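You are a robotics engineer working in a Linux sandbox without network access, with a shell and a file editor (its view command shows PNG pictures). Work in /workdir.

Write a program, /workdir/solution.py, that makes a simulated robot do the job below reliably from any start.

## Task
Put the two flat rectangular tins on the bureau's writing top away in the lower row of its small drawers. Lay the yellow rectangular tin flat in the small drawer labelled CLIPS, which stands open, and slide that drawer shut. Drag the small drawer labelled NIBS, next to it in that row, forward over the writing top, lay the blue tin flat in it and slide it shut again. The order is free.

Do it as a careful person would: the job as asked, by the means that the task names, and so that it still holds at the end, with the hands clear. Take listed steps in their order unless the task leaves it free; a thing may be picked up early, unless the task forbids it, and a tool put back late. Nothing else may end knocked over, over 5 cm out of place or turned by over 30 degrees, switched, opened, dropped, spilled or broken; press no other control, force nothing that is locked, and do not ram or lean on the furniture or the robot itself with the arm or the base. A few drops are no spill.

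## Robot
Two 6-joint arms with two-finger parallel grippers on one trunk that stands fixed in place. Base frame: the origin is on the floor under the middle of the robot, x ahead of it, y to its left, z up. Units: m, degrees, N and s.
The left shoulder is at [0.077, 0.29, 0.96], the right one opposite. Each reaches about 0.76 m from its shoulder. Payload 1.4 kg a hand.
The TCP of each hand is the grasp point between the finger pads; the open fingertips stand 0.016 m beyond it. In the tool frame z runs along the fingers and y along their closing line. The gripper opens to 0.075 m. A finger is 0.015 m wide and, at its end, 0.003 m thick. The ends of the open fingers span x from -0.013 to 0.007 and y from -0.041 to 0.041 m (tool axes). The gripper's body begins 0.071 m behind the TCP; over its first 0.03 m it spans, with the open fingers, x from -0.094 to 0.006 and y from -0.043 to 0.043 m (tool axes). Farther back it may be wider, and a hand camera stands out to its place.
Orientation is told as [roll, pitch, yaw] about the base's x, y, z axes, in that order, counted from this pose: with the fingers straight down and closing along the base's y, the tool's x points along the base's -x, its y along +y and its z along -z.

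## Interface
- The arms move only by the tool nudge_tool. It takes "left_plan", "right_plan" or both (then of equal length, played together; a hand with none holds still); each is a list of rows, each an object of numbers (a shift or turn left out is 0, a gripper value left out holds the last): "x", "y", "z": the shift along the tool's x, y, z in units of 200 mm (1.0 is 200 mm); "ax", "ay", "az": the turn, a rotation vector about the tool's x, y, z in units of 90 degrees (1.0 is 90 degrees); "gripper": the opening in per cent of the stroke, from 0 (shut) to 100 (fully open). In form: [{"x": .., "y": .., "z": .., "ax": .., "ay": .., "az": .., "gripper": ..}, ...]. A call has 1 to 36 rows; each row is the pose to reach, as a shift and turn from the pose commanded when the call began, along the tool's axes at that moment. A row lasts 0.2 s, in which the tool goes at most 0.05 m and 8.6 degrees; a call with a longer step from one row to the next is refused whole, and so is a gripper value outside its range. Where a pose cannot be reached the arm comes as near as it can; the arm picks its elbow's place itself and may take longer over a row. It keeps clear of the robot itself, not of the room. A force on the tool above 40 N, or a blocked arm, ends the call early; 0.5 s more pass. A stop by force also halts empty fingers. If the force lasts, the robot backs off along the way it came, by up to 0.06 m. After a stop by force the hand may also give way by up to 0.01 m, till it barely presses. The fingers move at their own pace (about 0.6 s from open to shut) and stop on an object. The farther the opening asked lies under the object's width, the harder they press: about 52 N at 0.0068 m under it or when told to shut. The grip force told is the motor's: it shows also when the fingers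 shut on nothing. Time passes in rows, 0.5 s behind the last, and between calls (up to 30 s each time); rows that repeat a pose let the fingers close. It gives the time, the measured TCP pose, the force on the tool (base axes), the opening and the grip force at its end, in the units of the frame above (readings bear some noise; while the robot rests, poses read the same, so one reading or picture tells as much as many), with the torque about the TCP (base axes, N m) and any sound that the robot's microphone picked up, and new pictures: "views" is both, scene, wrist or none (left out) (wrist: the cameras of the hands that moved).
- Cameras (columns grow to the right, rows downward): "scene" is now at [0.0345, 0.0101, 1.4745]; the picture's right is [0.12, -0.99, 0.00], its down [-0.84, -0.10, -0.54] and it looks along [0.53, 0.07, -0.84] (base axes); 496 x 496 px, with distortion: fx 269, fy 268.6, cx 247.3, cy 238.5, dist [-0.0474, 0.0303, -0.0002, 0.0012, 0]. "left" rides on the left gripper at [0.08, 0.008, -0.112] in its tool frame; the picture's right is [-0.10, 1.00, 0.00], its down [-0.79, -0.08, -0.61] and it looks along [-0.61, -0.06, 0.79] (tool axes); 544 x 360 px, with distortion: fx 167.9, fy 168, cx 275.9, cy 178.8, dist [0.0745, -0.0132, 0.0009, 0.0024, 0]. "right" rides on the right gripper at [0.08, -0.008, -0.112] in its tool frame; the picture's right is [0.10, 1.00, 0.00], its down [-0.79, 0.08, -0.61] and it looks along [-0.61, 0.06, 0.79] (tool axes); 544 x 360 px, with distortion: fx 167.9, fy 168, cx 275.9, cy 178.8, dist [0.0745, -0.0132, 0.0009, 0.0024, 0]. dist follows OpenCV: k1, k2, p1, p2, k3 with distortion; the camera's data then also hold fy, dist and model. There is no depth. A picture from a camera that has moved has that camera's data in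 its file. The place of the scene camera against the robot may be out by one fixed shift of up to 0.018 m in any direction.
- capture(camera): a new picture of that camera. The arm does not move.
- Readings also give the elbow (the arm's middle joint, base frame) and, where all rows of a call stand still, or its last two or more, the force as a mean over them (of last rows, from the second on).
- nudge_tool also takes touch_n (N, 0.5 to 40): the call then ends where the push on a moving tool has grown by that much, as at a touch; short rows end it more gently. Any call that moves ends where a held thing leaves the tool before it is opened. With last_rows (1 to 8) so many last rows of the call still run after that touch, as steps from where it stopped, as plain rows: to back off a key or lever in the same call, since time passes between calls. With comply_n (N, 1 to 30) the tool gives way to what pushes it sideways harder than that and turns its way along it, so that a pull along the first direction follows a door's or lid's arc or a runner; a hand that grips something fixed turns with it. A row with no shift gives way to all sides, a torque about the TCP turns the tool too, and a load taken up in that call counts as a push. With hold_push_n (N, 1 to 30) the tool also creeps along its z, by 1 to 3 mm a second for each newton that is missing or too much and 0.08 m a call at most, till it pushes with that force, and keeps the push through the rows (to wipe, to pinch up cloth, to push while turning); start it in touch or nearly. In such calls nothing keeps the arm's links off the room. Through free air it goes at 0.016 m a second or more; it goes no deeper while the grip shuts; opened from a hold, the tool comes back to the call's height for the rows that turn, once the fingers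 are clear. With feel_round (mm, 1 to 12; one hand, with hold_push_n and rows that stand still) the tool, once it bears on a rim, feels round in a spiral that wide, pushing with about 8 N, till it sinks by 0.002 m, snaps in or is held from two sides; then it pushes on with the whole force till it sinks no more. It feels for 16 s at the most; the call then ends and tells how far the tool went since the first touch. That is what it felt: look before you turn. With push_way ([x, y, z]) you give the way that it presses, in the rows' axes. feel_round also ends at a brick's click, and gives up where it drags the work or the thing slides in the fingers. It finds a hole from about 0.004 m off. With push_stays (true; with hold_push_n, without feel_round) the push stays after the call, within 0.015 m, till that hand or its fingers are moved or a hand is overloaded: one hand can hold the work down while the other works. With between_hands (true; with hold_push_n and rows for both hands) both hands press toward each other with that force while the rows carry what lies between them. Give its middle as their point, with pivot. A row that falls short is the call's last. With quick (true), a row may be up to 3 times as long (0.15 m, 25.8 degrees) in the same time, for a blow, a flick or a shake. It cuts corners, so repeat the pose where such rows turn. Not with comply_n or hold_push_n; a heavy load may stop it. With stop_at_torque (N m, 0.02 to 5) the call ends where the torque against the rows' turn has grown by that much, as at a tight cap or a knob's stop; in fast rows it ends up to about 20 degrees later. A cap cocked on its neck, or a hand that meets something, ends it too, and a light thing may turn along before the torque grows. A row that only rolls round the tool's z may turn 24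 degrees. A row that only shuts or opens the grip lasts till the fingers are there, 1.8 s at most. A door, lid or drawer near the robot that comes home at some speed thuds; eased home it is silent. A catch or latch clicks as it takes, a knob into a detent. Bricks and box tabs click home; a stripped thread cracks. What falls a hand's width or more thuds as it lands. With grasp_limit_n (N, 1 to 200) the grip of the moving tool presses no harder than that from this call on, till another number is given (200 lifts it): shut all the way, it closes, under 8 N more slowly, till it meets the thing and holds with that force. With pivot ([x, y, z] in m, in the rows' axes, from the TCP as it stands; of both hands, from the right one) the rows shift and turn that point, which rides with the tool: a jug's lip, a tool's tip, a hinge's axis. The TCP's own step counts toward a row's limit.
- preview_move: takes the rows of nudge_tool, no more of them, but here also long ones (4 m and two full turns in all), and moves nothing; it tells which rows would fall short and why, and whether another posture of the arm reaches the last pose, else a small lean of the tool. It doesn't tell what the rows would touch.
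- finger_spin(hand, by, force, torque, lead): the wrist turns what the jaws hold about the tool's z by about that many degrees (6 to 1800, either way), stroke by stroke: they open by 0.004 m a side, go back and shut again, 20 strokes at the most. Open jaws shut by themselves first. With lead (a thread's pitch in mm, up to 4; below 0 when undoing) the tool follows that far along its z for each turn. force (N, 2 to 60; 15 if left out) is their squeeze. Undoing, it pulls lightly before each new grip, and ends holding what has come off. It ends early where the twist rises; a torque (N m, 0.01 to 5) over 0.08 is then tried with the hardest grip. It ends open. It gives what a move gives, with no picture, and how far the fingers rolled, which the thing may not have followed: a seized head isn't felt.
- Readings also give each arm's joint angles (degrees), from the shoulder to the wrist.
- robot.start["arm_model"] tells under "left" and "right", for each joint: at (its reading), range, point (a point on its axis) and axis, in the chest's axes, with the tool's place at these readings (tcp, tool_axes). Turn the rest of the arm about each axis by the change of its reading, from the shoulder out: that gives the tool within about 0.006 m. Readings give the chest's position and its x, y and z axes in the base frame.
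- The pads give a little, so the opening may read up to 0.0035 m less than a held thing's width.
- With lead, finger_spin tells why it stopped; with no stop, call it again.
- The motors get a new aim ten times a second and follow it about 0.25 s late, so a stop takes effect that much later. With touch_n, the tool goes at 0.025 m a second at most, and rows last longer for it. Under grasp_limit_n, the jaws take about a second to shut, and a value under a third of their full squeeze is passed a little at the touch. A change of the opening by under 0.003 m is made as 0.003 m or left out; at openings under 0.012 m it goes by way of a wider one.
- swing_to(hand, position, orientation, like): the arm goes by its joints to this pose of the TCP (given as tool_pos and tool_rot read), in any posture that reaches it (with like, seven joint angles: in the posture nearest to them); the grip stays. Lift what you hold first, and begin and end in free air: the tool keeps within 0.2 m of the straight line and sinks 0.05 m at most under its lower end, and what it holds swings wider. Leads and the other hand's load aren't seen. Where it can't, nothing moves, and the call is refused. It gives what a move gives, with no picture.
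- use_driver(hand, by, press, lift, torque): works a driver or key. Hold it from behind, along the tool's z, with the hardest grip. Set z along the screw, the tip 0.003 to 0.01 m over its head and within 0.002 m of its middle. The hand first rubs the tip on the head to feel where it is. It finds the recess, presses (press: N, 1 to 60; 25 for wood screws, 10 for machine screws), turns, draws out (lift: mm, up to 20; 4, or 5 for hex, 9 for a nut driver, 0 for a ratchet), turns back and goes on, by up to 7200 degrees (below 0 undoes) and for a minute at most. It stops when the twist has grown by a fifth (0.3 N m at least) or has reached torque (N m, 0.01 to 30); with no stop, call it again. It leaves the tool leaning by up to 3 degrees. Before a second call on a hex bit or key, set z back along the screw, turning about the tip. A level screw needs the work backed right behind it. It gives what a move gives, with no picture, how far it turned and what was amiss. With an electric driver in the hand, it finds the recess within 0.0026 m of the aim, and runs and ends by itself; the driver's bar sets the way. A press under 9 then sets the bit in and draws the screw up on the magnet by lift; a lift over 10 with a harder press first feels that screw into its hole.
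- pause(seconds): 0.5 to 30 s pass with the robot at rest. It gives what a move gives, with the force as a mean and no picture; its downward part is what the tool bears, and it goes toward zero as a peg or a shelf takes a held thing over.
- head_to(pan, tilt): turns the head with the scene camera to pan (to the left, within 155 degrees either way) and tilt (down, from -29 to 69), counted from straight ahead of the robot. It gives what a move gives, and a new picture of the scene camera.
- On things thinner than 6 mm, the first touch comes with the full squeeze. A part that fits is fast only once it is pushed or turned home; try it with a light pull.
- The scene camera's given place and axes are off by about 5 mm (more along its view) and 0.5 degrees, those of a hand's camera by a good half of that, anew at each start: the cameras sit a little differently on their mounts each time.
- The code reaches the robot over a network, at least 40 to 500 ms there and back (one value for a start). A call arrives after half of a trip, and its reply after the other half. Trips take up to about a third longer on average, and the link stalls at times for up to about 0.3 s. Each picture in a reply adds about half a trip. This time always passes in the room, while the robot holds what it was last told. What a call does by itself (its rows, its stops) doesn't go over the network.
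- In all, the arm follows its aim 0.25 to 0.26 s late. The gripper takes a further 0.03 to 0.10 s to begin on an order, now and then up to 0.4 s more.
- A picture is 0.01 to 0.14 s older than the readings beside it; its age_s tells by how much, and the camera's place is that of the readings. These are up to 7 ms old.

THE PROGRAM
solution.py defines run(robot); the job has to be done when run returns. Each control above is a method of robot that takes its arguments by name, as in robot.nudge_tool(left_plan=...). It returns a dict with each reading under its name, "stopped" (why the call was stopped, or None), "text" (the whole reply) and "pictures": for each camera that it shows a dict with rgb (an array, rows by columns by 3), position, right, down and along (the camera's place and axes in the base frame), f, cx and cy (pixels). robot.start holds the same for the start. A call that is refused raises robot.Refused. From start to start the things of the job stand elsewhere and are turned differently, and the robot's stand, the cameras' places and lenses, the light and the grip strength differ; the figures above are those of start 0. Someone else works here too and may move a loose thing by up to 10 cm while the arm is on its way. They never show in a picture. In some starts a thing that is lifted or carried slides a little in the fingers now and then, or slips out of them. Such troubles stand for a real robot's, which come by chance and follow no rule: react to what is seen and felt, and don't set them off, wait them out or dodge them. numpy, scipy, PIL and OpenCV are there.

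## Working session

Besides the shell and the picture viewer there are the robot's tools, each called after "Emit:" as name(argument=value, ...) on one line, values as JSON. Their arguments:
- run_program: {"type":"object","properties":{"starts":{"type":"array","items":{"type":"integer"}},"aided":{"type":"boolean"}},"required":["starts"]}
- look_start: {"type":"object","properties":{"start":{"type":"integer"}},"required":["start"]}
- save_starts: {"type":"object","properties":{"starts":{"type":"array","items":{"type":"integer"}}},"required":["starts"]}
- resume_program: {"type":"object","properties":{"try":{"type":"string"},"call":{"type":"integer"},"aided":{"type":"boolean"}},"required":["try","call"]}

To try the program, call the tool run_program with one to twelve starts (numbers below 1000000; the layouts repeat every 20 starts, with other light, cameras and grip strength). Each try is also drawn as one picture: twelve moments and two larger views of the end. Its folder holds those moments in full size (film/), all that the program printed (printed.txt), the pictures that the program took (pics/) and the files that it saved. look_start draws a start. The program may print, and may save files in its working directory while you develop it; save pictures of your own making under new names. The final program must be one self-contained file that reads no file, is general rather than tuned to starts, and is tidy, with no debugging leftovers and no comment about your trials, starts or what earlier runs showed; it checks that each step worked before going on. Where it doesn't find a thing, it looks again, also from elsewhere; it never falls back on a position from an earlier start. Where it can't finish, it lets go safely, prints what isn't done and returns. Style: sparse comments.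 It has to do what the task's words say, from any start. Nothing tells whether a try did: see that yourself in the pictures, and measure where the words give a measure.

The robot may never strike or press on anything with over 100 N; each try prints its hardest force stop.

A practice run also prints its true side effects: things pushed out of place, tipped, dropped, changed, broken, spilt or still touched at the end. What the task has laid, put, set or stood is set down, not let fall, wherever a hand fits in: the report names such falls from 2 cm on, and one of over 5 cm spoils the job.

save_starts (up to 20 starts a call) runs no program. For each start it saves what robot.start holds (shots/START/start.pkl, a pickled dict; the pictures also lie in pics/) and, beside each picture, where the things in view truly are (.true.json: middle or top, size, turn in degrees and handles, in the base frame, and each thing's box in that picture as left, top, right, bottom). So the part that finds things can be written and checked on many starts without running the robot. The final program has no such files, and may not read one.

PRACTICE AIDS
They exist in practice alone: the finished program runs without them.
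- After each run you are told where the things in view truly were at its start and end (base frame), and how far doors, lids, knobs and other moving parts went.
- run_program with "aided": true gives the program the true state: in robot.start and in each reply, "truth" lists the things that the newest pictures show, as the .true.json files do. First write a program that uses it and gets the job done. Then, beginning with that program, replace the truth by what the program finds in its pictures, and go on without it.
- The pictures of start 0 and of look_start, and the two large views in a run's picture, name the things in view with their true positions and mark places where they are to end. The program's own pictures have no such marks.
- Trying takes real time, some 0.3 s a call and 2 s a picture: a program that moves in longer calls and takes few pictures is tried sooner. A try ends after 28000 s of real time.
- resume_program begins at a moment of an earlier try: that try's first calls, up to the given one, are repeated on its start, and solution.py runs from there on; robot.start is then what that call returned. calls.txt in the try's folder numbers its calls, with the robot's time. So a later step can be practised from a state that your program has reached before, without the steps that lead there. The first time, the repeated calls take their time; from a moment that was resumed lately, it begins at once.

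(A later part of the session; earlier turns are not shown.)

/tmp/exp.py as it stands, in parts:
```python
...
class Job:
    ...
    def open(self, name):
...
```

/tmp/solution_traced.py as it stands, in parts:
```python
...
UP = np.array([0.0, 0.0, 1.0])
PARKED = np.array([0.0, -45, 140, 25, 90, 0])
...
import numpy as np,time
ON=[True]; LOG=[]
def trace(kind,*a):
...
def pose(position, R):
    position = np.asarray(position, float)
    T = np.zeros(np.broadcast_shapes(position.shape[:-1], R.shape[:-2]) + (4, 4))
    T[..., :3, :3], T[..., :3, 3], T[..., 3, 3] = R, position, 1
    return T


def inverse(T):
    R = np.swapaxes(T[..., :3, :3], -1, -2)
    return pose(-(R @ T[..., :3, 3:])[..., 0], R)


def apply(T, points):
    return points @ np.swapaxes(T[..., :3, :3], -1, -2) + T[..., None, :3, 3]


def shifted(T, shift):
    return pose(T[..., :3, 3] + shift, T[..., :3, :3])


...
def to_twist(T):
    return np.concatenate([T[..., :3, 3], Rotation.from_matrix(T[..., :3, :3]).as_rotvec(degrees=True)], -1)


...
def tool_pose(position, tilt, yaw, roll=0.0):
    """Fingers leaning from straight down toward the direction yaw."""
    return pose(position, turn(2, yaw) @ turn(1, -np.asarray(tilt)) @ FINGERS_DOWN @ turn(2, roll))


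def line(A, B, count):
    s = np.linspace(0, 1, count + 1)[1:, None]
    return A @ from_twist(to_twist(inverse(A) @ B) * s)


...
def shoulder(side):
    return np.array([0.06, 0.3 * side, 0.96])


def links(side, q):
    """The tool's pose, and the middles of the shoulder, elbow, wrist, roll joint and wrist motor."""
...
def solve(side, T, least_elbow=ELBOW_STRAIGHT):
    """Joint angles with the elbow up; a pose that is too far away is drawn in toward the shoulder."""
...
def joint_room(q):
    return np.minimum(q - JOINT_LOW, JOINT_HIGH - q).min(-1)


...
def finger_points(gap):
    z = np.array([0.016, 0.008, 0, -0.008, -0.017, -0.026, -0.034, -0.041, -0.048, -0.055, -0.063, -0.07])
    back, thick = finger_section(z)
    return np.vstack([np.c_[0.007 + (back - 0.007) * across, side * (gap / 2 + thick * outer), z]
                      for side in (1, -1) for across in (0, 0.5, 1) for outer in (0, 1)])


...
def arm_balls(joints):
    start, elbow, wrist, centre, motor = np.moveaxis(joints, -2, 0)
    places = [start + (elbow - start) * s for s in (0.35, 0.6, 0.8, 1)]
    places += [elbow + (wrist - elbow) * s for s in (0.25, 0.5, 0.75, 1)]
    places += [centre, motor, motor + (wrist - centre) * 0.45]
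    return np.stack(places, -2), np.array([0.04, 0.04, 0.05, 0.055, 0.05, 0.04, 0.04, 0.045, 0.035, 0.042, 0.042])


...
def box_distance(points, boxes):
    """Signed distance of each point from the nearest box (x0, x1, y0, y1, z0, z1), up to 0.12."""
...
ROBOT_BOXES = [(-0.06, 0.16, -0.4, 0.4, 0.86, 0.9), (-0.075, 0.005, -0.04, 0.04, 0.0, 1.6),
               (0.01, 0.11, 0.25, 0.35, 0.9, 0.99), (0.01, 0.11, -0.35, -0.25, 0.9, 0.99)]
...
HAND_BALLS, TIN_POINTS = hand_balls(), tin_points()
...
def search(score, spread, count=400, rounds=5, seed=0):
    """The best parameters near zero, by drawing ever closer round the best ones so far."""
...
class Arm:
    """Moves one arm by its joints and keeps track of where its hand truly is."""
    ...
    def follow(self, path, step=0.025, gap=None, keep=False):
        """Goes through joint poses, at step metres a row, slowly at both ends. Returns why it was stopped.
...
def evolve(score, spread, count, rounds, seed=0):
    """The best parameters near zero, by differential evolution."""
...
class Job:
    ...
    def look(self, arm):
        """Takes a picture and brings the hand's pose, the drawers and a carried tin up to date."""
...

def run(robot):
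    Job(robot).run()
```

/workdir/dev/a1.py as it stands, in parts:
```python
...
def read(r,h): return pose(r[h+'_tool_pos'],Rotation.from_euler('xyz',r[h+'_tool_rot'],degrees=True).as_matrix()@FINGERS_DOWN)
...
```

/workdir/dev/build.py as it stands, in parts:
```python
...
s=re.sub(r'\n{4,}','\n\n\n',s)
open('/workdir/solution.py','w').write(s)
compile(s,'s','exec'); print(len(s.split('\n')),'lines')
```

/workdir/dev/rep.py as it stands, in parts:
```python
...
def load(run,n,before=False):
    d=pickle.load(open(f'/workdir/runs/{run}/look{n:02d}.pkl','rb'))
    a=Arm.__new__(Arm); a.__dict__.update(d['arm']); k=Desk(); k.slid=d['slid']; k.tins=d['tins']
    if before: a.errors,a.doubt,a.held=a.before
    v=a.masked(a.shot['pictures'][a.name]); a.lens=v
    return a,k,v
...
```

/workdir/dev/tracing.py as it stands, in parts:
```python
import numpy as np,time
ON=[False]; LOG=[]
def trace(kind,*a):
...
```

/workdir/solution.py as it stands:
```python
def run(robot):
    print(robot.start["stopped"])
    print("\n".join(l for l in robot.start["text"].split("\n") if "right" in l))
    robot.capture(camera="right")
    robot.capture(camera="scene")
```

```bash
cd /workdir/dev; cp /tmp/solution_traced.py ../solution.py; cat > fl.py <<'E'
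from rep import *
import glob,os,re
def firsts(pats=('019','020','021','022','023','025')):
    out=[]
    for run in sorted(sum((glob.glob('/workdir/runs/'+p+'_*') for p in pats),[])):
        fs=sorted(glob.glob(run+'/look*.pkl'),key=lambda f:int(re.findall(r'look(\d+)',f)[0]))
        first,last={}, {}
        for n,f in enumerate(fs,1):
            d=pickle.load(open(f,'rb'))['arm']; first.setdefault(d['name'],n); last[d['name']]=(d['steady'],d['doubt'])
        out.append((os.path.basename(run),first,last))
    return out
if __name__=='__main__':
    F=firsts(); pickle.dump(F,open('/tmp/firsts.pkl','wb'))
    S=[]
    for run,first,last in F:
        s=run
        for k in last:
            e,D=last[k]; S.append(e)
            s+=' | %s n%d %s %s %.1f'%(k[0],first[k],e[:6].round(1),(e[6:9]*1000).round(),e[9])
        print(s)
    S=np.array(S); print('mean',S.mean(0)*([1]*6+[1000]*3+[1]),'sd',S.std(0)*([1]*6+[1000]*3+[1]))
    print('post sd',np.sqrt(np.diag(D))*([1]*6+[1000]*3+[1]))
E
python3 fl.py
```

```text
019_start12
020_start1 | r n1 [-0.3 -0.2  0.1  0.3 -2.2  2.2] [-2. -0. -0.] 0.2
020_start15 | l n1 [ 0.5 -0.3  0.4 -0.1  2.  -4.5] [-6.  6.  1.] 0.2 | r n24 [-0.1  0.2  0.2  0.9  0.9 -0.4] [-5. -1. -0.] 0.1
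020_start2 | r n1 [-0.5 -0.3  0.8  0.5 -1.9  1.5] [-11.   3.   0.] 0.2
020_start3 | r n1 [-0.   0.3 -0.   1.5  0.9 -8. ] [ 1. -0.  1.] 0.0 | l n2 [-0.2  0.2 -0.2 -4.1 -1.4 -2.7] [20.  1. -0.] -0.4
020_start5 | r n1 [-0.3  0.3  0.2  3.  -1.5  1.1] [-7.  1.  1.] 0.1 | l n2 [-0.3  0.1  0.4 -0.3 -0.8  0.7] [ 6. -7. -0.] -0.1
020_start6 | r n1 [ 0.2 -0.2  0.1  0.1  0.7 -0.1] [ 13. -16.   0.] 0.2
021_start24 | l n1 [ 0.2 -0.   0.  -1.8  1.4  2. ] [19. -6.  0.] 0.0 | r n19 [ 0.3 -0.2  0.3  0.2  1.  -1.1] [10. -7.  1.] 0.1
021_start27 | r n1 [ 0.4 -0.1  0.1  1.1 -0.5 -0.1] [  3. -24.   2.] 0.3
021_start28 | r n1 [ 0.2  0.5 -0.6  3.7  0.8  0.8] [10.  4.  2.] 0.0
021_start29 | l n1 [ 0.3  0.2 -0.2  2.6  1.8  3.4] [ 3. -4.  1.] 0.3 | r n23 [-0.4  0.5 -0.2  3.3 -2.3 -1.8] [-3.  1.  1.] 0.2
021_start30 | l n1 [ 1.3  0.   0.2  1.   4.1 -1.9] [  3. -12.   0.] 1.1 | r n18 [-0.8  0.   0.3  1.2 -2.3 -0.6] [  5. -14.   1.] 1.0
021_start31 | l n1 [-0.   0.1 -0.1 -1.1 -0.2 -1.5] [31. -5. -0.] -0.2
021_start33 | l n1 [-0.4  0.3  0.   2.3  0.3 -0.3] [-5. -2.  1.] -0.1 | r n12 [ 0.9  0.  -0.   0.7  1.1  2.1] [-5. -3.  1.] -0.5
021_start34 | r n1 [-0.7  0.5 -0.6  2.9 -1.3  1.1] [2. 7. 2.] 0.2
021_start36 | l n1 [-0.2  0.1  0.2  0.8 -0.2  2.2] [ 4. -0.  1.] -0.2 | r n19 [-0.4  0.4 -0.2  3.  -2.1 -0.2] [-4.  7.  1.] -0.0
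021_start37 | l n1 [-0.   0.1  0.3  0.4  1.7  0.1] [ 16. -12.   0.] 0.1 | r n19 [ 0.2  0.2 -0.1  2.5 -1.6 -0.4] [ 4. -7.  2.] 0.1
021_start38 | r n1 [-0.6  0.5 -0.4  3.6  0.6 -1.7] [-8.  9.  1.] 0.0 | l n8 [ 0.8 -0.1  0.4 -1.   1.2 -3. ] [ 3. 11.  0.] 0.1
021_start40 | r n1 [ 0.1 -0.   0.  -0.7  1.6 -0.7] [18.  3.  0.] -0.0 | l n8 [ 0.5 -0.3  0.6 -2.1  1.2 -3.1] [19.  6. -0.] -0.2
022_start30 | l n1 [ 1.2  0.1  0.1  1.   4.1 -1.9] [  4. -11.   0.] 1.1 | r n19 [-0.8  0.3 -0.2  1.5 -2.4 -0.8] [  5. -12.   2.] 0.9
022_start41 | r n1 [-0.1 -0.2  0.2  0.1 -2.2  1.9] [-4. -1. -0.] 0.1
022_start50 | l n1 [ 0.9  0.1  0.1  1.1  4.  -1.8] [ 9.  4. -0.] 0.3 | r n19 [-0.3  0.2  0.1  1.4 -2.7 -0.7] [6. 6. 1.] 0.0
022_start52 | r n1 [-1.   0.3 -0.5 -2.2 -3.9  1.6] [22. 11.  0.] 0.5 | l n2 [ 0.6  0.3 -0.6 -2.7  1.3  0.8] [23. -5. -0.] 0.0
022_start53 | r n1 [0.1 0.  0.1 0.6 1.  2.3] [ 6. 16.  1.] -0.5 | l n2 [ 0.5  0.5 -0.2  2.   0.4 -0.1] [-1. 13.  1.] -0.1
022_start59 | r n1 [ 0.9  0.6 -0.5  3.5  3.8 -0.7] [24. -9.  1.] -0.0
022_start60 | l n1 [ 1.  -0.3  0.7 -2.6  1.2 -3. ] [18. -1.  0.] 0.3 | r n19 [-0.3 -0.3  0.4 -0.9  1.4 -0.9] [21. -3.  1.] 0.5
022_start61 | r n1 [-0.4 -0.2  0.2 -0.3 -2.3  2. ] [17. -4.  0.] 0.3
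023_start59 | r n1 [ 1.   0.4 -0.2  3.4  3.8 -0.6] [ 23. -10.   1.] -0.1
023_start63 | r n1 [ 0.3  0.3 -0.1  1.7  1.  -8.1] [-6.  1.  1.] -0.3 | l n2 [-0.2  0.2 -0.4 -4.1 -1.4 -2.5] [17.  1. -1.] -0.4
023_start64 | r n1 [-0.1 -0.   0.   0.2  0.9 -0.7] [-11.   8.   1.] -0.3 | l n2 [ 0.4 -0.1 -0.  -1.7  1.5  1.8] [-4. 12.  1.] -0.0
023_start67 | r n1 [ 0.1 -0.1 -0.1  1.3 -0.5 -0. ] [ -3. -11.   2.] 0.2
023_start68 | r n1 [ 0.2  0.6 -0.8  3.8  0.9  1.1] [16. -3.  2.] 0.3
023_start76 | l n1 [-0.2 -0.   0.3  0.6 -0.1  2.3] [15. -1.  1.] -0.3 | r n19 [-0.1  0.1  0.2  2.8 -2.1 -0.1] [2. 9. 1.] -0.2
023_start77 | l n1 [ 0.6  0.1  0.2  0.7  1.5 -0. ] [2. 2. 1.] 0.3 | r n19 [-0.6  0.2 -0.1  2.5 -1.6 -0.3] [-1.  5.  2.] 0.2
023_start78 | l n1 [ 0.3 -0.3  0.8 -1.   1.2 -3.1] [ 1. -7.  0.] 0.4 | r n25 [ 0.1  0.7 -0.8  3.8  0.9 -1.4] [-13. -11.   2.] 0.1
023_start79 | r n1 [ 1.2  0.4 -0.2  3.4  3.6 -0.4] [ 19. -11.   1.] -0.3
023_start88 | r n1 [-0.3  0.7 -0.9  3.8  1.   1.1] [  2. -21.   1.] 0.4
025_start102 | r n1 [-0.2 -0.4  0.9  0.5 -2.   1.3] [-2. -3.  0.] 0.2
025_start103 | l n1 [-0.6  0.1 -0.2 -4.  -1.3 -2.6] [ 26. -19.  -0.] -0.2 | r n20 [-1.8  0.4  1.   1.6  4.5 -4.3] [-12.  69.   0.] -1.1
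025_start106 | r n1 [ 0.1 -0.4  0.5 -0.1  0.7 -0.3] [1. 9. 0.] -0.2
mean [ 0.1  0.1  0.   0.8  0.3 -0.5  5.9 -0.6  0.7  0.1] sd [ 0.6  0.3  0.4  2.   2.   2.2 10.9 12.5  0.7  0.4]
post sd [0.6 0.2 0.2 0.2 0.1 0.1 0.9 4.8 0.8 0.6]
```

```bash
cd /workdir/dev; python3 - <<'E'
src=open('/tmp/solution_traced.py').read().replace('ON=[True]','ON=[False]')
src=src[:src.index('def run(robot):\n    Job')]+'''
def run(robot):
    import pickle
    arm=Arm(robot,"right"); Arm(robot,"left").follow([PARKED])
    rng=np.random.default_rng(0); out=[]
    for az in (0,-25,-50,-75,20):
        def at(a,r,z,tilt,yaw): 
            p=shoulder(-1)+np.array([r*np.cos(np.radians(a)),r*np.sin(np.radians(a)),0]); p[2]=z
            return tool_pose(p,tilt,yaw)
        home=at(az,0.36,1.0,20,az)
        arm.follow([solve(-1,home)],0.04)
        n=0
        while n<90:
            T=at(az+rng.uniform(-13,13),rng.uniform(0.14,0.33),0.79,rng.uniform(5,50),az+rng.uniform(-125,125))
            away=T[:3,3]-shoulder(-1); away[2]=0; away/=np.linalg.norm(away)
            A=shifted(T,0.12*away)
            if joint_room(solve(-1,T))<3 or joint_room(solve(-1,A))<3: continue
            n+=1
            P=np.concatenate([line(arm.command,shifted(A,0.1*UP),4),line(A,T,1)*0+A,line(A,T,24)])
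            tw=to_twist(inverse(arm.command)@P)/((0.2,)*3+(90,)*3)
            rows=[dict(zip(("x","y","z","ax","ay","az"),map(float,t))) for t in tw]
            try: r=robot.preview_move(right_plan=rows)
            except robot.Refused as e: print(e); continue
            out.append((P,r["text"]))
    pickle.dump(out,open("probe.pkl","wb"))
    for P,t in out[:3]: print(t[-400:])
'''
open('/workdir/solution.py','w').write(src)
E
```

```text
(no output)
```

Emit:
run_program(starts=[0])

```text
start 0: the program ran to its end; ended at 229 s after 456 calls; force stops 0; side effects: none; picture: runs/029_start0/film.png
truly, at the start (base frame, m): paper clip tin middle [0.601, 0.007, 0.782], turned -70.0 degrees; clips drawer middle [0.708, 0.086, 0.812], slid to 0.112 (shut 0.0, open 0.112); nibs drawer middle [0.82, -0.064, 0.812], slid to 0.0 (shut 0.0, open 0.112); nib tin middle [0.603, -0.123, 0.782], turned 127.0 degrees; polishing block middle [0.541, -0.33, 0.792], turned -80.0 degrees
truly, at the end (base frame, m): paper clip tin middle [0.601, 0.007, 0.782], turned -70.0 degrees; clips drawer middle [0.708, 0.086, 0.812], slid to 0.112 (shut 0.0, open 0.112); nibs drawer middle [0.82, -0.064, 0.812], slid to 0.0 (shut 0.0, open 0.112); nib tin middle [0.603, -0.123, 0.782], turned 127.0 degrees; polishing block middle [0.541, -0.33, 0.792], turned -80.0 degrees; beeswax tin middle [0.696, -0.33, 0.787], turned -90.0 degrees; recipes drawer middle [0.82, -0.214, 0.897], slid to 0.0 (shut 0.0, open 0.112); top bureau drawer middle [0.657, -0.14, 0.648], slid to 0.0 (shut 0.0, open 0.304); label pad middle [0.65, 0.5, 0.807], turned 0.0 degrees; receipts drawer middle [0.82, -0.064, 0.897], slid to 0.0 (shut 0.0, open 0.112)
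truly, parts that move: clips drawer slides from 0 (shut) to 112 (open) mm: 112 at the start, 112 to 112 on the way, 112 at the end; nibs drawer slides from 0 (shut) to 112 (open) mm: 0 at the start, 0 to 0 on the way, 0 at the end; coins drawer slides from 0 (shut) to 112 (open) mm: 0 at the start, 0 to 0 on the way, 0 at the end; recipes drawer slides from 0 (shut) to 112 (open) mm: 0 at the start, 0 to 0 on the way, 0 at the end; right cookbook cupboard door turns from 0 (shut) to 100 (open) degrees: 0 at the start, 0 to 0 on the way, 0 at the end; spare keys drawer slides from 0 (shut) to 112 (open) mm: 0 at the start, 0 to 0 on the way, 0 at the end; top bureau drawer slides from 0 (shut) to 304 (open) mm: 0 at the start, 0 to 0 on the way, 0 at the end; receipts drawer slides from 0 (shut) to 112 (open) mm: 0 at the start, 0 to 0 on the way, 0 at the end
every row is in reach
every row is in reach
every row is in reach
```

```bash
cd /workdir/dev; cp /tmp/solution_traced.py ../solution.py; cat > pb.py <<'E'
from p5_job import *
import pickle,re
np.set_printoptions(suppress=True,linewidth=200,precision=3)
D=pickle.load(open('/workdir/runs/029_start0/probe.pkl','rb'))
X=[];Y=[]
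for P,t in D:
    if 'every row' in t:
        X+=list(P[4:]);Y+=[0]*25; continue
    m=re.search(r'row (\d+)',t); k=int(m.group(1))-1
    if 'body' in t.split('row')[1]+t[:200] and k>=5:
        X+=list(P[4:k+1]);Y+=[0]*(k-4)+[1]
X=np.array(X);Y=np.array(Y)
if __name__=='__main__':
    print(len(D),len(X),Y.sum()); print([t[:260] for P,t in D if 'every' not in t][:2])
    q=solve(-1,X); T,j=links(-1,q)
    own=box_distance(apply(T,np.vstack([finger_points(0.066)[::12],HAND_BALLS[0][-14:]])),ROBOT_BOXES).min(-1)-0.03
    print('old own at hits',np.sort(own[Y==1])*1000)
    print('share free with own<3mm',(own[Y==0]<0.003).mean())
    for T_,o,qq in list(zip(X[Y==1],own[Y==1],q[Y==1]))[::4]: print(T_[:3,3],qq.round(),round(o*1000))
E
python3 pb.py
```

```text
450 10586 116
["right hand would fall short: row 24, 25, 26, 27, 28, 29 (row 24: the arm would meet the robot's body; short by 0.007 m and 0.0 degrees; no clear posture reaches the last pose from here; it does with the tool turned by [0.0, 14.0, -6.0] degrees about the base a", "right hand would fall short: row 26, 27, 28, 29 (row 26: the arm would meet the robot's body; short by 0.006 m and 0.0 degrees; no clear posture reaches the last pose from here; it does with the tool turned by [-1.0, 28.0, -10.0] degrees about the base axes)"]
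old own at hits [-49.053 -48.863 -48.103 -47.766 -46.884 -44.745 -40.426 -39.494 -37.381 -37.191 -34.559 -33.181 -32.065 -31.865 -31.206 -29.498 -28.818 -25.966 -25.862 -24.68  -24.672 -24.547 -24.174 -23.077
 -22.84  -22.673 -22.457 -21.652 -20.463 -17.528 -17.456 -17.328 -16.913 -16.163 -13.423 -12.762 -11.591 -11.286 -10.619  -8.194  -7.955  -7.617  -7.534  -6.922  -6.9    -5.694  -5.578  -4.934
  -3.49   -3.468  -3.461  -0.84   -0.306   3.605   4.913   4.935   5.893   6.355   6.437   6.595   6.603   7.618   7.81    7.989   8.494   9.024  10.886  11.433  11.801  12.802  13.806  14.616
  15.447  15.565  16.24   16.583  16.626  16.808  17.649  18.254  18.789  18.818  19.969  20.041  20.197  20.566  21.149  22.534  24.412  25.233  25.383  26.295  27.322  27.338  27.675  28.688
  29.056  30.805  31.241  34.71   35.064  36.005  37.05   37.31   40.025  40.752  43.12   44.712  45.769  45.847  47.604  50.077  52.02   52.971  61.538  63.422]
share free with own<3mm 0.05052531041069723
[ 0.286 -0.293  0.79 ] [ 12.  -2. 158.   3. 115.  48.] -6
[ 0.23  -0.299  0.79 ] [  3.  -4. 156.  29.  78. -93.] -11
[ 0.253 -0.317  0.79 ] [ 11.  -6. 161.  11. 122.  66.] -3
[ 0.296 -0.435  0.79 ] [-29.   6. 150.  -3.  91.   2.] -8
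[ 0.224 -0.39   0.79 ] [  0.   2. 159.  19. 137.  91.] -1
[ 0.227 -0.412  0.79 ] [-51.  -1. 158.  15.  55. -75.] 11
[ 0.225 -0.372  0.79 ] [-17.  -2. 154.  29.  82. -97.] 8
[ 0.229 -0.37   0.79 ] [-29.  -0. 153.  29.  69. -94.] 20
[ 0.219 -0.451  0.79 ] [-42.   2. 150.  14. 101.  39.] 7
[ 0.214 -0.449  0.79 ] [-54.   2. 152.  19.  64. -72.] 37
[ 0.161 -0.487  0.79 ] [-66.   6. 146.  25.  98.  71.] 35
[ 0.257 -0.467  0.79 ] [-39.   5. 149.   3.  93.   8.] -22
[ 0.18  -0.434  0.79 ] [-51.   3. 150.  22.  92.  21.] -31
[ 0.212 -0.469  0.79 ] [-52.   8. 143.  26.  99.  75.] 53
[ 0.216 -0.469  0.79 ] [-41.   2. 152.  11. 110.  50.] 27
[ 0.181 -0.492  0.79 ] [-59.   6. 146.  21.  76. -63.] 63
[ 0.17  -0.585  0.79 ] [-61.  10. 155. -24. 111.  24.] 31
[ 0.089 -0.574  0.79 ] [-85.   6. 149.  -3.  86.  -8.] 17
[ 0.127 -0.476  0.79 ] [-71.  -1. 153.  19. 100.  49.] -20
[ 0.097 -0.491  0.79 ] [-75.   4. 148.  34. 108. 109.] 15
[ 0.07  -0.571  0.79 ] [-88.   7. 148.   0.  91.   3.] 15
[ 0.092 -0.581  0.79 ] [-80.   7. 151.  -7. 100.  17.] 21
[ 0.092 -0.557  0.79 ] [-80.   6. 148.   5. 102.  28.] 6
[ 0.286 -0.205  0.79 ] [ 46.  15. 145.  21. 139.  91.] 20
[ 0.288 -0.166  0.79 ] [ 34.   9. 143.  13. 107.  48.] -23
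[ 0.213 -0.222  0.79 ] [ 22.  -3. 155.  24.  98.  67.] -37
[ 0.268 -0.183  0.79 ] [ 34.   7. 145.  20. 110.  68.] -26
[ 0.22  -0.229  0.79 ] [  -1.    3.  155.   29.   50. -102.] -5
[ 0.246 -0.242  0.79 ] [ 16.  -6. 159.   8.  84. -17.] -40
```

```bash
cd /workdir/dev; cat > pb2.py <<'E'
from pb import *
q=solve(-1,X); T,j=links(-1,q)
keep=(Y==1)|(np.arange(len(Y))%3==0)|np.roll(Y==1,-1)|np.roll(Y==1,-2)
T,j,Yk=T[keep],j[keep],Y[keep]
pts=apply(T,np.vstack([finger_points(0.075)[::6],HAND_BALLS[0]])); rad=np.r_[np.zeros(len(finger_points(0.075)[::6])),HAND_BALLS[1]]
def dist(p):
    box=[(-0.06,p[0],-p[1],p[1],p[2],p[3])]
    return (box_distance(pts,box)-rad).min(1)
def score(P):
    out=[]
    for p in P:
        d=dist(np.array([0.16,0.45,0.86,0.9])+p[:4])-0.02-p[4]
        out.append(-(np.maximum(d[Yk==1]+0.003,0).sum()*3+np.maximum(-d[Yk==0]-0.003,0).sum()))
    return np.array(out)
p=evolve(score,np.array([.02,.04,.03,.03,.01]),24,30)
b=np.array([0.16,0.45,0.86,0.9])+p[:4]; print(b,0.02+p[4],score([p]))
d=dist(b); print(np.percentile(d[Yk==1],[0,10,50,90,100]),np.percentile(d[Yk==0],[0,1,5,10]))
E
python3 pb2.py
```

```text
[0.154 0.419 0.828 0.829] 0.027187724488266667 [-0.834]
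[-0.002  0.013  0.021  0.03   0.043] [0.003 0.021 0.029 0.037]
```

```bash
cd /workdir/dev; cat > pb3.py <<'E'
from pb import *
R=Rotation.from_euler("xyz",[0.3,-4.4,-151.3],degrees=True).as_matrix()@FINGERS_DOWN
X=np.concatenate([X,pose([0.2352,-0.4498,0.8206],R)[None]]); Y=np.r_[Y,1]
q=solve(-1,X); T,j=links(-1,q)
F=finger_points(0.075)[::12]
pts=apply(T,np.vstack([F,HAND_BALLS[0]])); rad=np.r_[np.zeros(len(F)),HAND_BALLS[1]]
mid,r2=arm_balls(j)
for box in [(-0.06,0.154,-0.42,0.42,0.828,0.83),(-0.06,0.16,-0.43,0.43,0.82,0.84),(-0.06,0.16,-0.44,0.44,0.82,0.86),(-0.06,0.16,-0.45,0.45,0.82,0.84),(-0.06,0.16,-0.45,0.45,0.82,0.9)]:
    dd=box_distance(pts,[box])-rad; d=dd.min(1); d0=box_distance(pts,[box]).min(1)
    print(box,'hits',np.percentile(d[Y==1],[0,10,50,90,100]),'106:',d[-1].round(3),'free',np.percentile(d[Y==0],[0,1,5,10]),'| no radii',np.percentile(d0[Y==1],[0,10,50,90,100]),d0[-1].round(3))
box=(-0.06,0.154,-0.42,0.42,0.828,0.83); dd=box_distance(pts,[box])-rad; d=dd.min(1)
loc=np.vstack([F,HAND_BALLS[0]])
for i in np.flatnonzero((Y==1)&((d>0.03)|(d<0.012))): print(X[i,:3,3],q[i].round(),d[i].round(3),loc[dd[i].argmin()],pts[i,dd[i].argmin()])
E
python3 pb3.py
```

```text
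(-0.06, 0.154, -0.42, 0.42, 0.828, 0.83) hits [-0.002  0.013  0.028  0.041  0.061] 106: 0.061 free [0.002 0.024 0.037 0.047] | no radii [0.013 0.025 0.034 0.045 0.061] 0.061
(-0.06, 0.16, -0.43, 0.43, 0.82, 0.84) hits [-0.014  0.002  0.017  0.03   0.05 ] 106: 0.05 free [-0.01   0.013  0.026  0.036] | no radii [0.003 0.013 0.022 0.031 0.05 ] 0.05
(-0.06, 0.16, -0.44, 0.44, 0.82, 0.86) hits [-0.024 -0.01   0.005  0.018  0.03 ] 106: 0.03 free [-0.02   0.001  0.014  0.024] | no radii [-0.007  0.001  0.012  0.02   0.03 ] 0.03
(-0.06, 0.16, -0.45, 0.45, 0.82, 0.84) hits [-0.024 -0.001  0.011  0.025  0.05 ] 106: 0.05 free [-0.024  0.006  0.021  0.03 ] | no radii [-0.007  0.006  0.019  0.031  0.05 ] 0.05
(-0.06, 0.16, -0.45, 0.45, 0.82, 0.9) hits [-0.043 -0.031 -0.004  0.013  0.021] 106: -0.005 free [-0.043 -0.026 -0.002  0.015] | no radii [-0.026 -0.017  0.004  0.018  0.025] -0.005
[ 0.224 -0.272  0.79 ] [ 15.  -3. 155.  32. 110. 103.] 0.031 [ 0.006 -0.043 -0.064] [ 0.18  -0.246  0.848]
[ 0.23  -0.299  0.79 ] [  3.  -4. 156.  29.  78. -93.] 0.041 [ 0.006  0.043 -0.064] [ 0.189 -0.323  0.851]
[ 0.224 -0.292  0.79 ] [  3. -11. 162.  13.  86. -15.] 0.032 [ 0.085 -0.008 -0.117] [ 0.118 -0.336  0.879]
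[ 0.253 -0.317  0.79 ] [ 11.  -6. 161.  11. 122.  66.] 0.007 [ 0.085 -0.008 -0.117] [ 0.176 -0.205  0.839]
[ 0.224 -0.414  0.79 ] [-23.   2. 152.  24. 119.  85.] 0.042 [-0.014 -0.043 -0.064] [ 0.189 -0.382  0.853]
[ 0.243 -0.374  0.79 ] [-26.   2. 150.  27. 100.  83.] 0.045 [-0.074 -0.043 -0.064] [ 0.182 -0.418  0.866]
[ 0.251 -0.374  0.79 ] [-25.   4. 148.  29. 101.  94.] 0.046 [-0.094 -0.043 -0.064] [ 0.175 -0.424  0.871]
[ 0.245 -0.438  0.79 ] [-42.   8. 143.  30.  98.  98.] 0.045 [-0.054 -0.043 -0.064] [ 0.183 -0.434  0.861]
[ 0.225 -0.372  0.79 ] [-17.  -2. 154.  29.  82. -97.] 0.034 [ 0.006  0.043 -0.064] [ 0.18  -0.379  0.852]
[ 0.251 -0.398  0.79 ] [-30.   5. 146.  29. 101.  92.] 0.047 [-0.074 -0.043 -0.064] [ 0.183 -0.427  0.867]
[ 0.22  -0.421  0.79 ] [-39.   4. 148.  20.  94.  27.] 0.03 [ 0.006 -0.043 -0.064] [ 0.175 -0.423  0.852]
[ 0.206 -0.42   0.79 ] [-40.  -5. 157.  12.  83. -26.] 0.031 [ 0.085 -0.008 -0.117] [ 0.093 -0.401  0.878]
[ 0.219 -0.451  0.79 ] [-42.   2. 150.  14. 101.  39.] 0.03 [ 0.006 -0.043 -0.064] [ 0.173 -0.432  0.849]
[ 0.166 -0.492  0.79 ] [-61.   6. 146.  26. 104.  79.] 0.032 [ 0.006 -0.043 -0.064] [ 0.156 -0.445  0.85 ]
[ 0.193 -0.532  0.79 ] [-67.   2. 161. -19.  74. -21.] -0.002 [ 0.085  0.008 -0.117] [ 0.092 -0.435  0.827]
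[ 0.205 -0.478  0.79 ] [-50.   9. 141.  33. 105. 103.] 0.045 [-0.034 -0.043 -0.064] [ 0.172 -0.447  0.861]
[ 0.161 -0.487  0.79 ] [-66.   6. 146.  25.  98.  71.] 0.033 [ 0.006 -0.043 -0.064] [ 0.143 -0.445  0.852]
[ 0.185 -0.491  0.79 ] [-62.   3. 150.  14.  72. -54.] 0.031 [ 0.006  0.043 -0.064] [ 0.159 -0.445  0.847]
[ 0.181 -0.49   0.79 ] [-47.  10. 143.  31. 118.  97.] 0.036 [ 0.006 -0.043 -0.064] [ 0.184 -0.434  0.843]
[ 0.214 -0.42   0.79 ] [-54.  -6. 162.  10.  58. -65.] 0.011 [ 0.085  0.008 -0.117] [ 0.081 -0.447  0.838]
[ 0.225 -0.441  0.79 ] [ -40.    7.  144.   33.   77. -109.] 0.04 [ 0.006  0.043 -0.064] [ 0.177 -0.445  0.851]
[ 0.218 -0.46   0.79 ] [-48.   7. 144.  26. 101.  78.] 0.041 [-0.014 -0.043 -0.064] [ 0.182 -0.435  0.856]
[ 0.195 -0.482  0.79 ] [-56.   7. 145.  26.  72. -82.] 0.039 [ 0.006  0.043 -0.064] [ 0.153 -0.455  0.849]
[ 0.212 -0.469  0.79 ] [-52.   8. 143.  26.  99.  75.] 0.041 [ 0.006 -0.043 -0.064] [ 0.187 -0.43   0.852]
[ 0.212 -0.454  0.79 ] [-30.   8. 147.  27. 125.  94.] 0.041 [-0.014 -0.043 -0.064] [ 0.189 -0.41   0.851]
[ 0.201 -0.484  0.79 ] [-54.   7. 144.  24.  75. -72.] 0.039 [ 0.006  0.043 -0.064] [ 0.165 -0.451  0.85 ]
[ 0.176 -0.5    0.79 ] [-68.   2. 153.   9.  67. -53.] 0.034 [ 0.006  0.043 -0.064] [ 0.151 -0.451  0.844]
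[ 0.216 -0.469  0.79 ] [-41.   2. 152.  11. 110.  50.] 0.03 [ 0.006 -0.043 -0.064] [ 0.176 -0.434  0.846]
[ 0.17  -0.484  0.79 ] [ -82.   11.  147.   29.   47. -101.] 0.036 [-0.014  0.043 -0.064] [ 0.125 -0.453  0.846]
[ 0.213 -0.46   0.79 ] [-39.   9. 142.  33. 114. 102.] 0.044 [-0.034 -0.043 -0.064] [ 0.182 -0.43   0.862]
[ 0.213 -0.462  0.79 ] [ -47.    8.  143.   31.   76. -100.] 0.039 [-0.014  0.043 -0.064] [ 0.177 -0.439  0.855]
[ 0.181 -0.492  0.79 ] [-59.   6. 146.  21.  76. -63.] 0.037 [ 0.006  0.043 -0.064] [ 0.154 -0.451  0.85 ]
[ 0.219 -0.433  0.79 ] [-34.   4. 148.  27.  83. -86.] 0.032 [ 0.006  0.043 -0.064] [ 0.176 -0.418  0.853]
[ 0.17  -0.585  0.79 ] [-61.  10. 155. -24. 111.  24.] 0.012 [ 0.085 -0.008 -0.117] [ 0.168 -0.443  0.817]
[ 0.139 -0.493  0.79 ] [-67.   3. 150.  15.  88. -10.] 0.038 [ 0.085 -0.008 -0.117] [ 0.073 -0.405  0.885]
[ 0.159 -0.496  0.79 ] [-56.   9. 142.  34. 114. 104.] 0.034 [ 0.006 -0.043 -0.064] [ 0.173 -0.444  0.846]
[ 0.106 -0.491  0.79 ] [-72.   4. 149.  22.  85. -42.] 0.035 [ 0.006  0.043 -0.064] [ 0.115 -0.447  0.853]
[ 0.127 -0.565  0.79 ] [-78.   5. 153.  -7.  83. -12.] 0.012 [ 0.085  0.008 -0.117] [ 0.076 -0.442  0.848]
[ 0.097 -0.491  0.79 ] [-75.   4. 148.  34. 108. 109.] 0.035 [ 0.006 -0.043 -0.064] [ 0.126 -0.45   0.849]
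[ 0.104 -0.513  0.79 ] [-78.   3. 150.  13.  91.   2.] 0.035 [ 0.085 -0.008 -0.117] [ 0.078 -0.404  0.882]
[ 0.074 -0.573  0.79 ] [-80.   5. 153.  -8. 109.  30.] 0.011 [ 0.085 -0.008 -0.117] [ 0.125 -0.447  0.839]
[ 0.138 -0.533  0.79 ] [ -65.   11.  141.   30.   85. -107.] 0.046 [-0.094  0.043 -0.064] [ 0.175 -0.443  0.863]
[ 0.164 -0.516  0.79 ] [ -59.   10.  142.   30.   84. -103.] 0.046 [-0.054  0.043 -0.064] [ 0.167 -0.452  0.86 ]
[ 0.069 -0.493  0.79 ] [-84.   1. 151.  28. 108.  92.] 0.034 [ 0.006 -0.043 -0.064] [ 0.092 -0.448  0.849]
[ 0.137 -0.514  0.79 ] [-81.  -3. 161.  -2.  66. -42.] -0.001 [ 0.085  0.008 -0.117] [ 0.028 -0.433  0.84 ]
[ 0.129 -0.494  0.79 ] [-71.   5. 147.  32. 103. 107.] 0.037 [ 0.006 -0.043 -0.064] [ 0.148 -0.451  0.851]
[ 0.118 -0.497  0.79 ] [-81.  -0. 153.  19.  67. -69.] 0.033 [ 0.006  0.043 -0.064] [ 0.095 -0.449  0.846]
[ 0.237 -0.222  0.79 ] [  18.    4.  148.   34.   70. -108.] 0.051 [-0.054  0.043 -0.064] [ 0.186 -0.225  0.869]
[ 0.226 -0.238  0.79 ] [ 21.  -6. 158.  13.  94.  16.] 0.034 [ 0.085 -0.008 -0.117] [ 0.115 -0.254  0.881]
[ 0.318 -0.143  0.79 ] [ 45.  13. 149. -10. 127.  48.] 0.011 [ 0.085 -0.008 -0.117] [ 0.177 -0.12   0.813]
[ 0.232 -0.224  0.79 ] [ 27.  -0. 152.  24.  79. -72.] 0.043 [-0.034  0.043 -0.064] [ 0.186 -0.211  0.859]
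[ 0.221 -0.276  0.79 ] [  3.  -5. 157.  24.  98.  64.] 0.031 [ 0.006 -0.043 -0.064] [ 0.176 -0.283  0.852]
[ 0.312 -0.218  0.79 ] [ 30.   4. 156.  -9. 119.  42.] 0.007 [ 0.085 -0.008 -0.117] [ 0.178 -0.178  0.827]
[ 0.22  -0.229  0.79 ] [  -1.    3.  155.   29.   50. -102.] 0.03 [ 0.006  0.043 -0.064] [ 0.184 -0.281  0.835]
[ 0.241 -0.23   0.79 ] [ 36.   6. 149.  32. 122. 103.] 0.009 [ 0.085 -0.008 -0.117] [ 0.176 -0.112  0.844]
[ 0.227 -0.256  0.79 ] [ 12.  -4. 156.  26. 102.  81.] 0.034 [ 0.006 -0.043 -0.064] [ 0.18  -0.253  0.851]
[ 0.231 -0.274  0.79 ] [  9.  -9. 161.  12.  91.   4.] 0.031 [ 0.085 -0.008 -0.117] [ 0.117 -0.292  0.878]
[ 0.254 -0.227  0.79 ] [ 28.   4. 148.  28.  84. -89.] 0.041 [-0.094  0.043 -0.064] [ 0.177 -0.168  0.864]
[ 0.235 -0.45   0.821] [-48.   1. 142.  38.  94. 103.] 0.061 [-0.006 -0.039  0.016] [ 0.21  -0.419  0.805]
```

```bash
cd /workdir/dev; cat > pb4.py <<'E'
from pb import *
R=Rotation.from_euler("xyz",[0.3,-4.4,-151.3],degrees=True).as_matrix()@FINGERS_DOWN
X=np.concatenate([X,pose([0.2352,-0.4498,0.8176],R)[None]]); Y=np.r_[Y,1]
keep=(Y==1)|(np.arange(len(Y))%5==0)|np.roll(Y==1,-1)|np.roll(Y==1,-2)|np.roll(Y==1,-3)
X,Y=X[keep],Y[keep]
base=np.array([0.16,0.43,0.83,0.86, -0.04,-0.07,0.07, 0.085,-0.117,0.02, 0.0,-0.02,0.03])
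def dist(b):
    box=[(-0.06,b[0],-b[1],b[1],b[2],b[3])]
    c=np.array([[b[4],0,b[5]],[b[7],0,b[8]],[b[10],0,b[11]]])
    return box_distance(apply(X,c),box)-b[[6,9,12]]
def score(P):
    out=[]
    for p in P:
        d=dist(base+p).min(1)
        out.append(-(np.maximum(d[Y==1]+0.002,0).sum()*3+np.maximum(-d[Y==0]-0.003,0).sum()))
    return np.array(out)
for seed in (0,1):
    p=evolve(score,np.array([.01,.02,.02,.02,.02,.02,.015,.01,.01,.01,.02,.02,.02]),60,150,seed)
    b=base+p; print(b,score([p])); d=dist(b); print(np.bincount(d[Y==1].argmin(1)));d=d.min(1); print(np.percentile(d[Y==1],[0,10,50,90,100]),np.percentile(d[Y==0],[0,1,5,10]),d[-1])
E
python3 pb4.py
```

```text
[ 0.153  0.421  0.791  0.818 -0.042 -0.063  0.096  0.085 -0.098  0.044  0.066 -0.11  -0.244] [-0.505]
[70 47]
[-0.026 -0.013 -0.005  0.     0.004] [-0.023 -0.008 -0.001  0.003] -0.0020650149391509554
[ 0.161  0.433  0.74   0.781 -0.047 -0.095  0.123  0.108 -0.064  0.02  -0.169 -0.055  0.024] [-0.]
[116   1]
[-0.007 -0.003 -0.003 -0.003 -0.003] [-0.003 -0.003 -0.003 -0.003] -0.0025318312425492706
```

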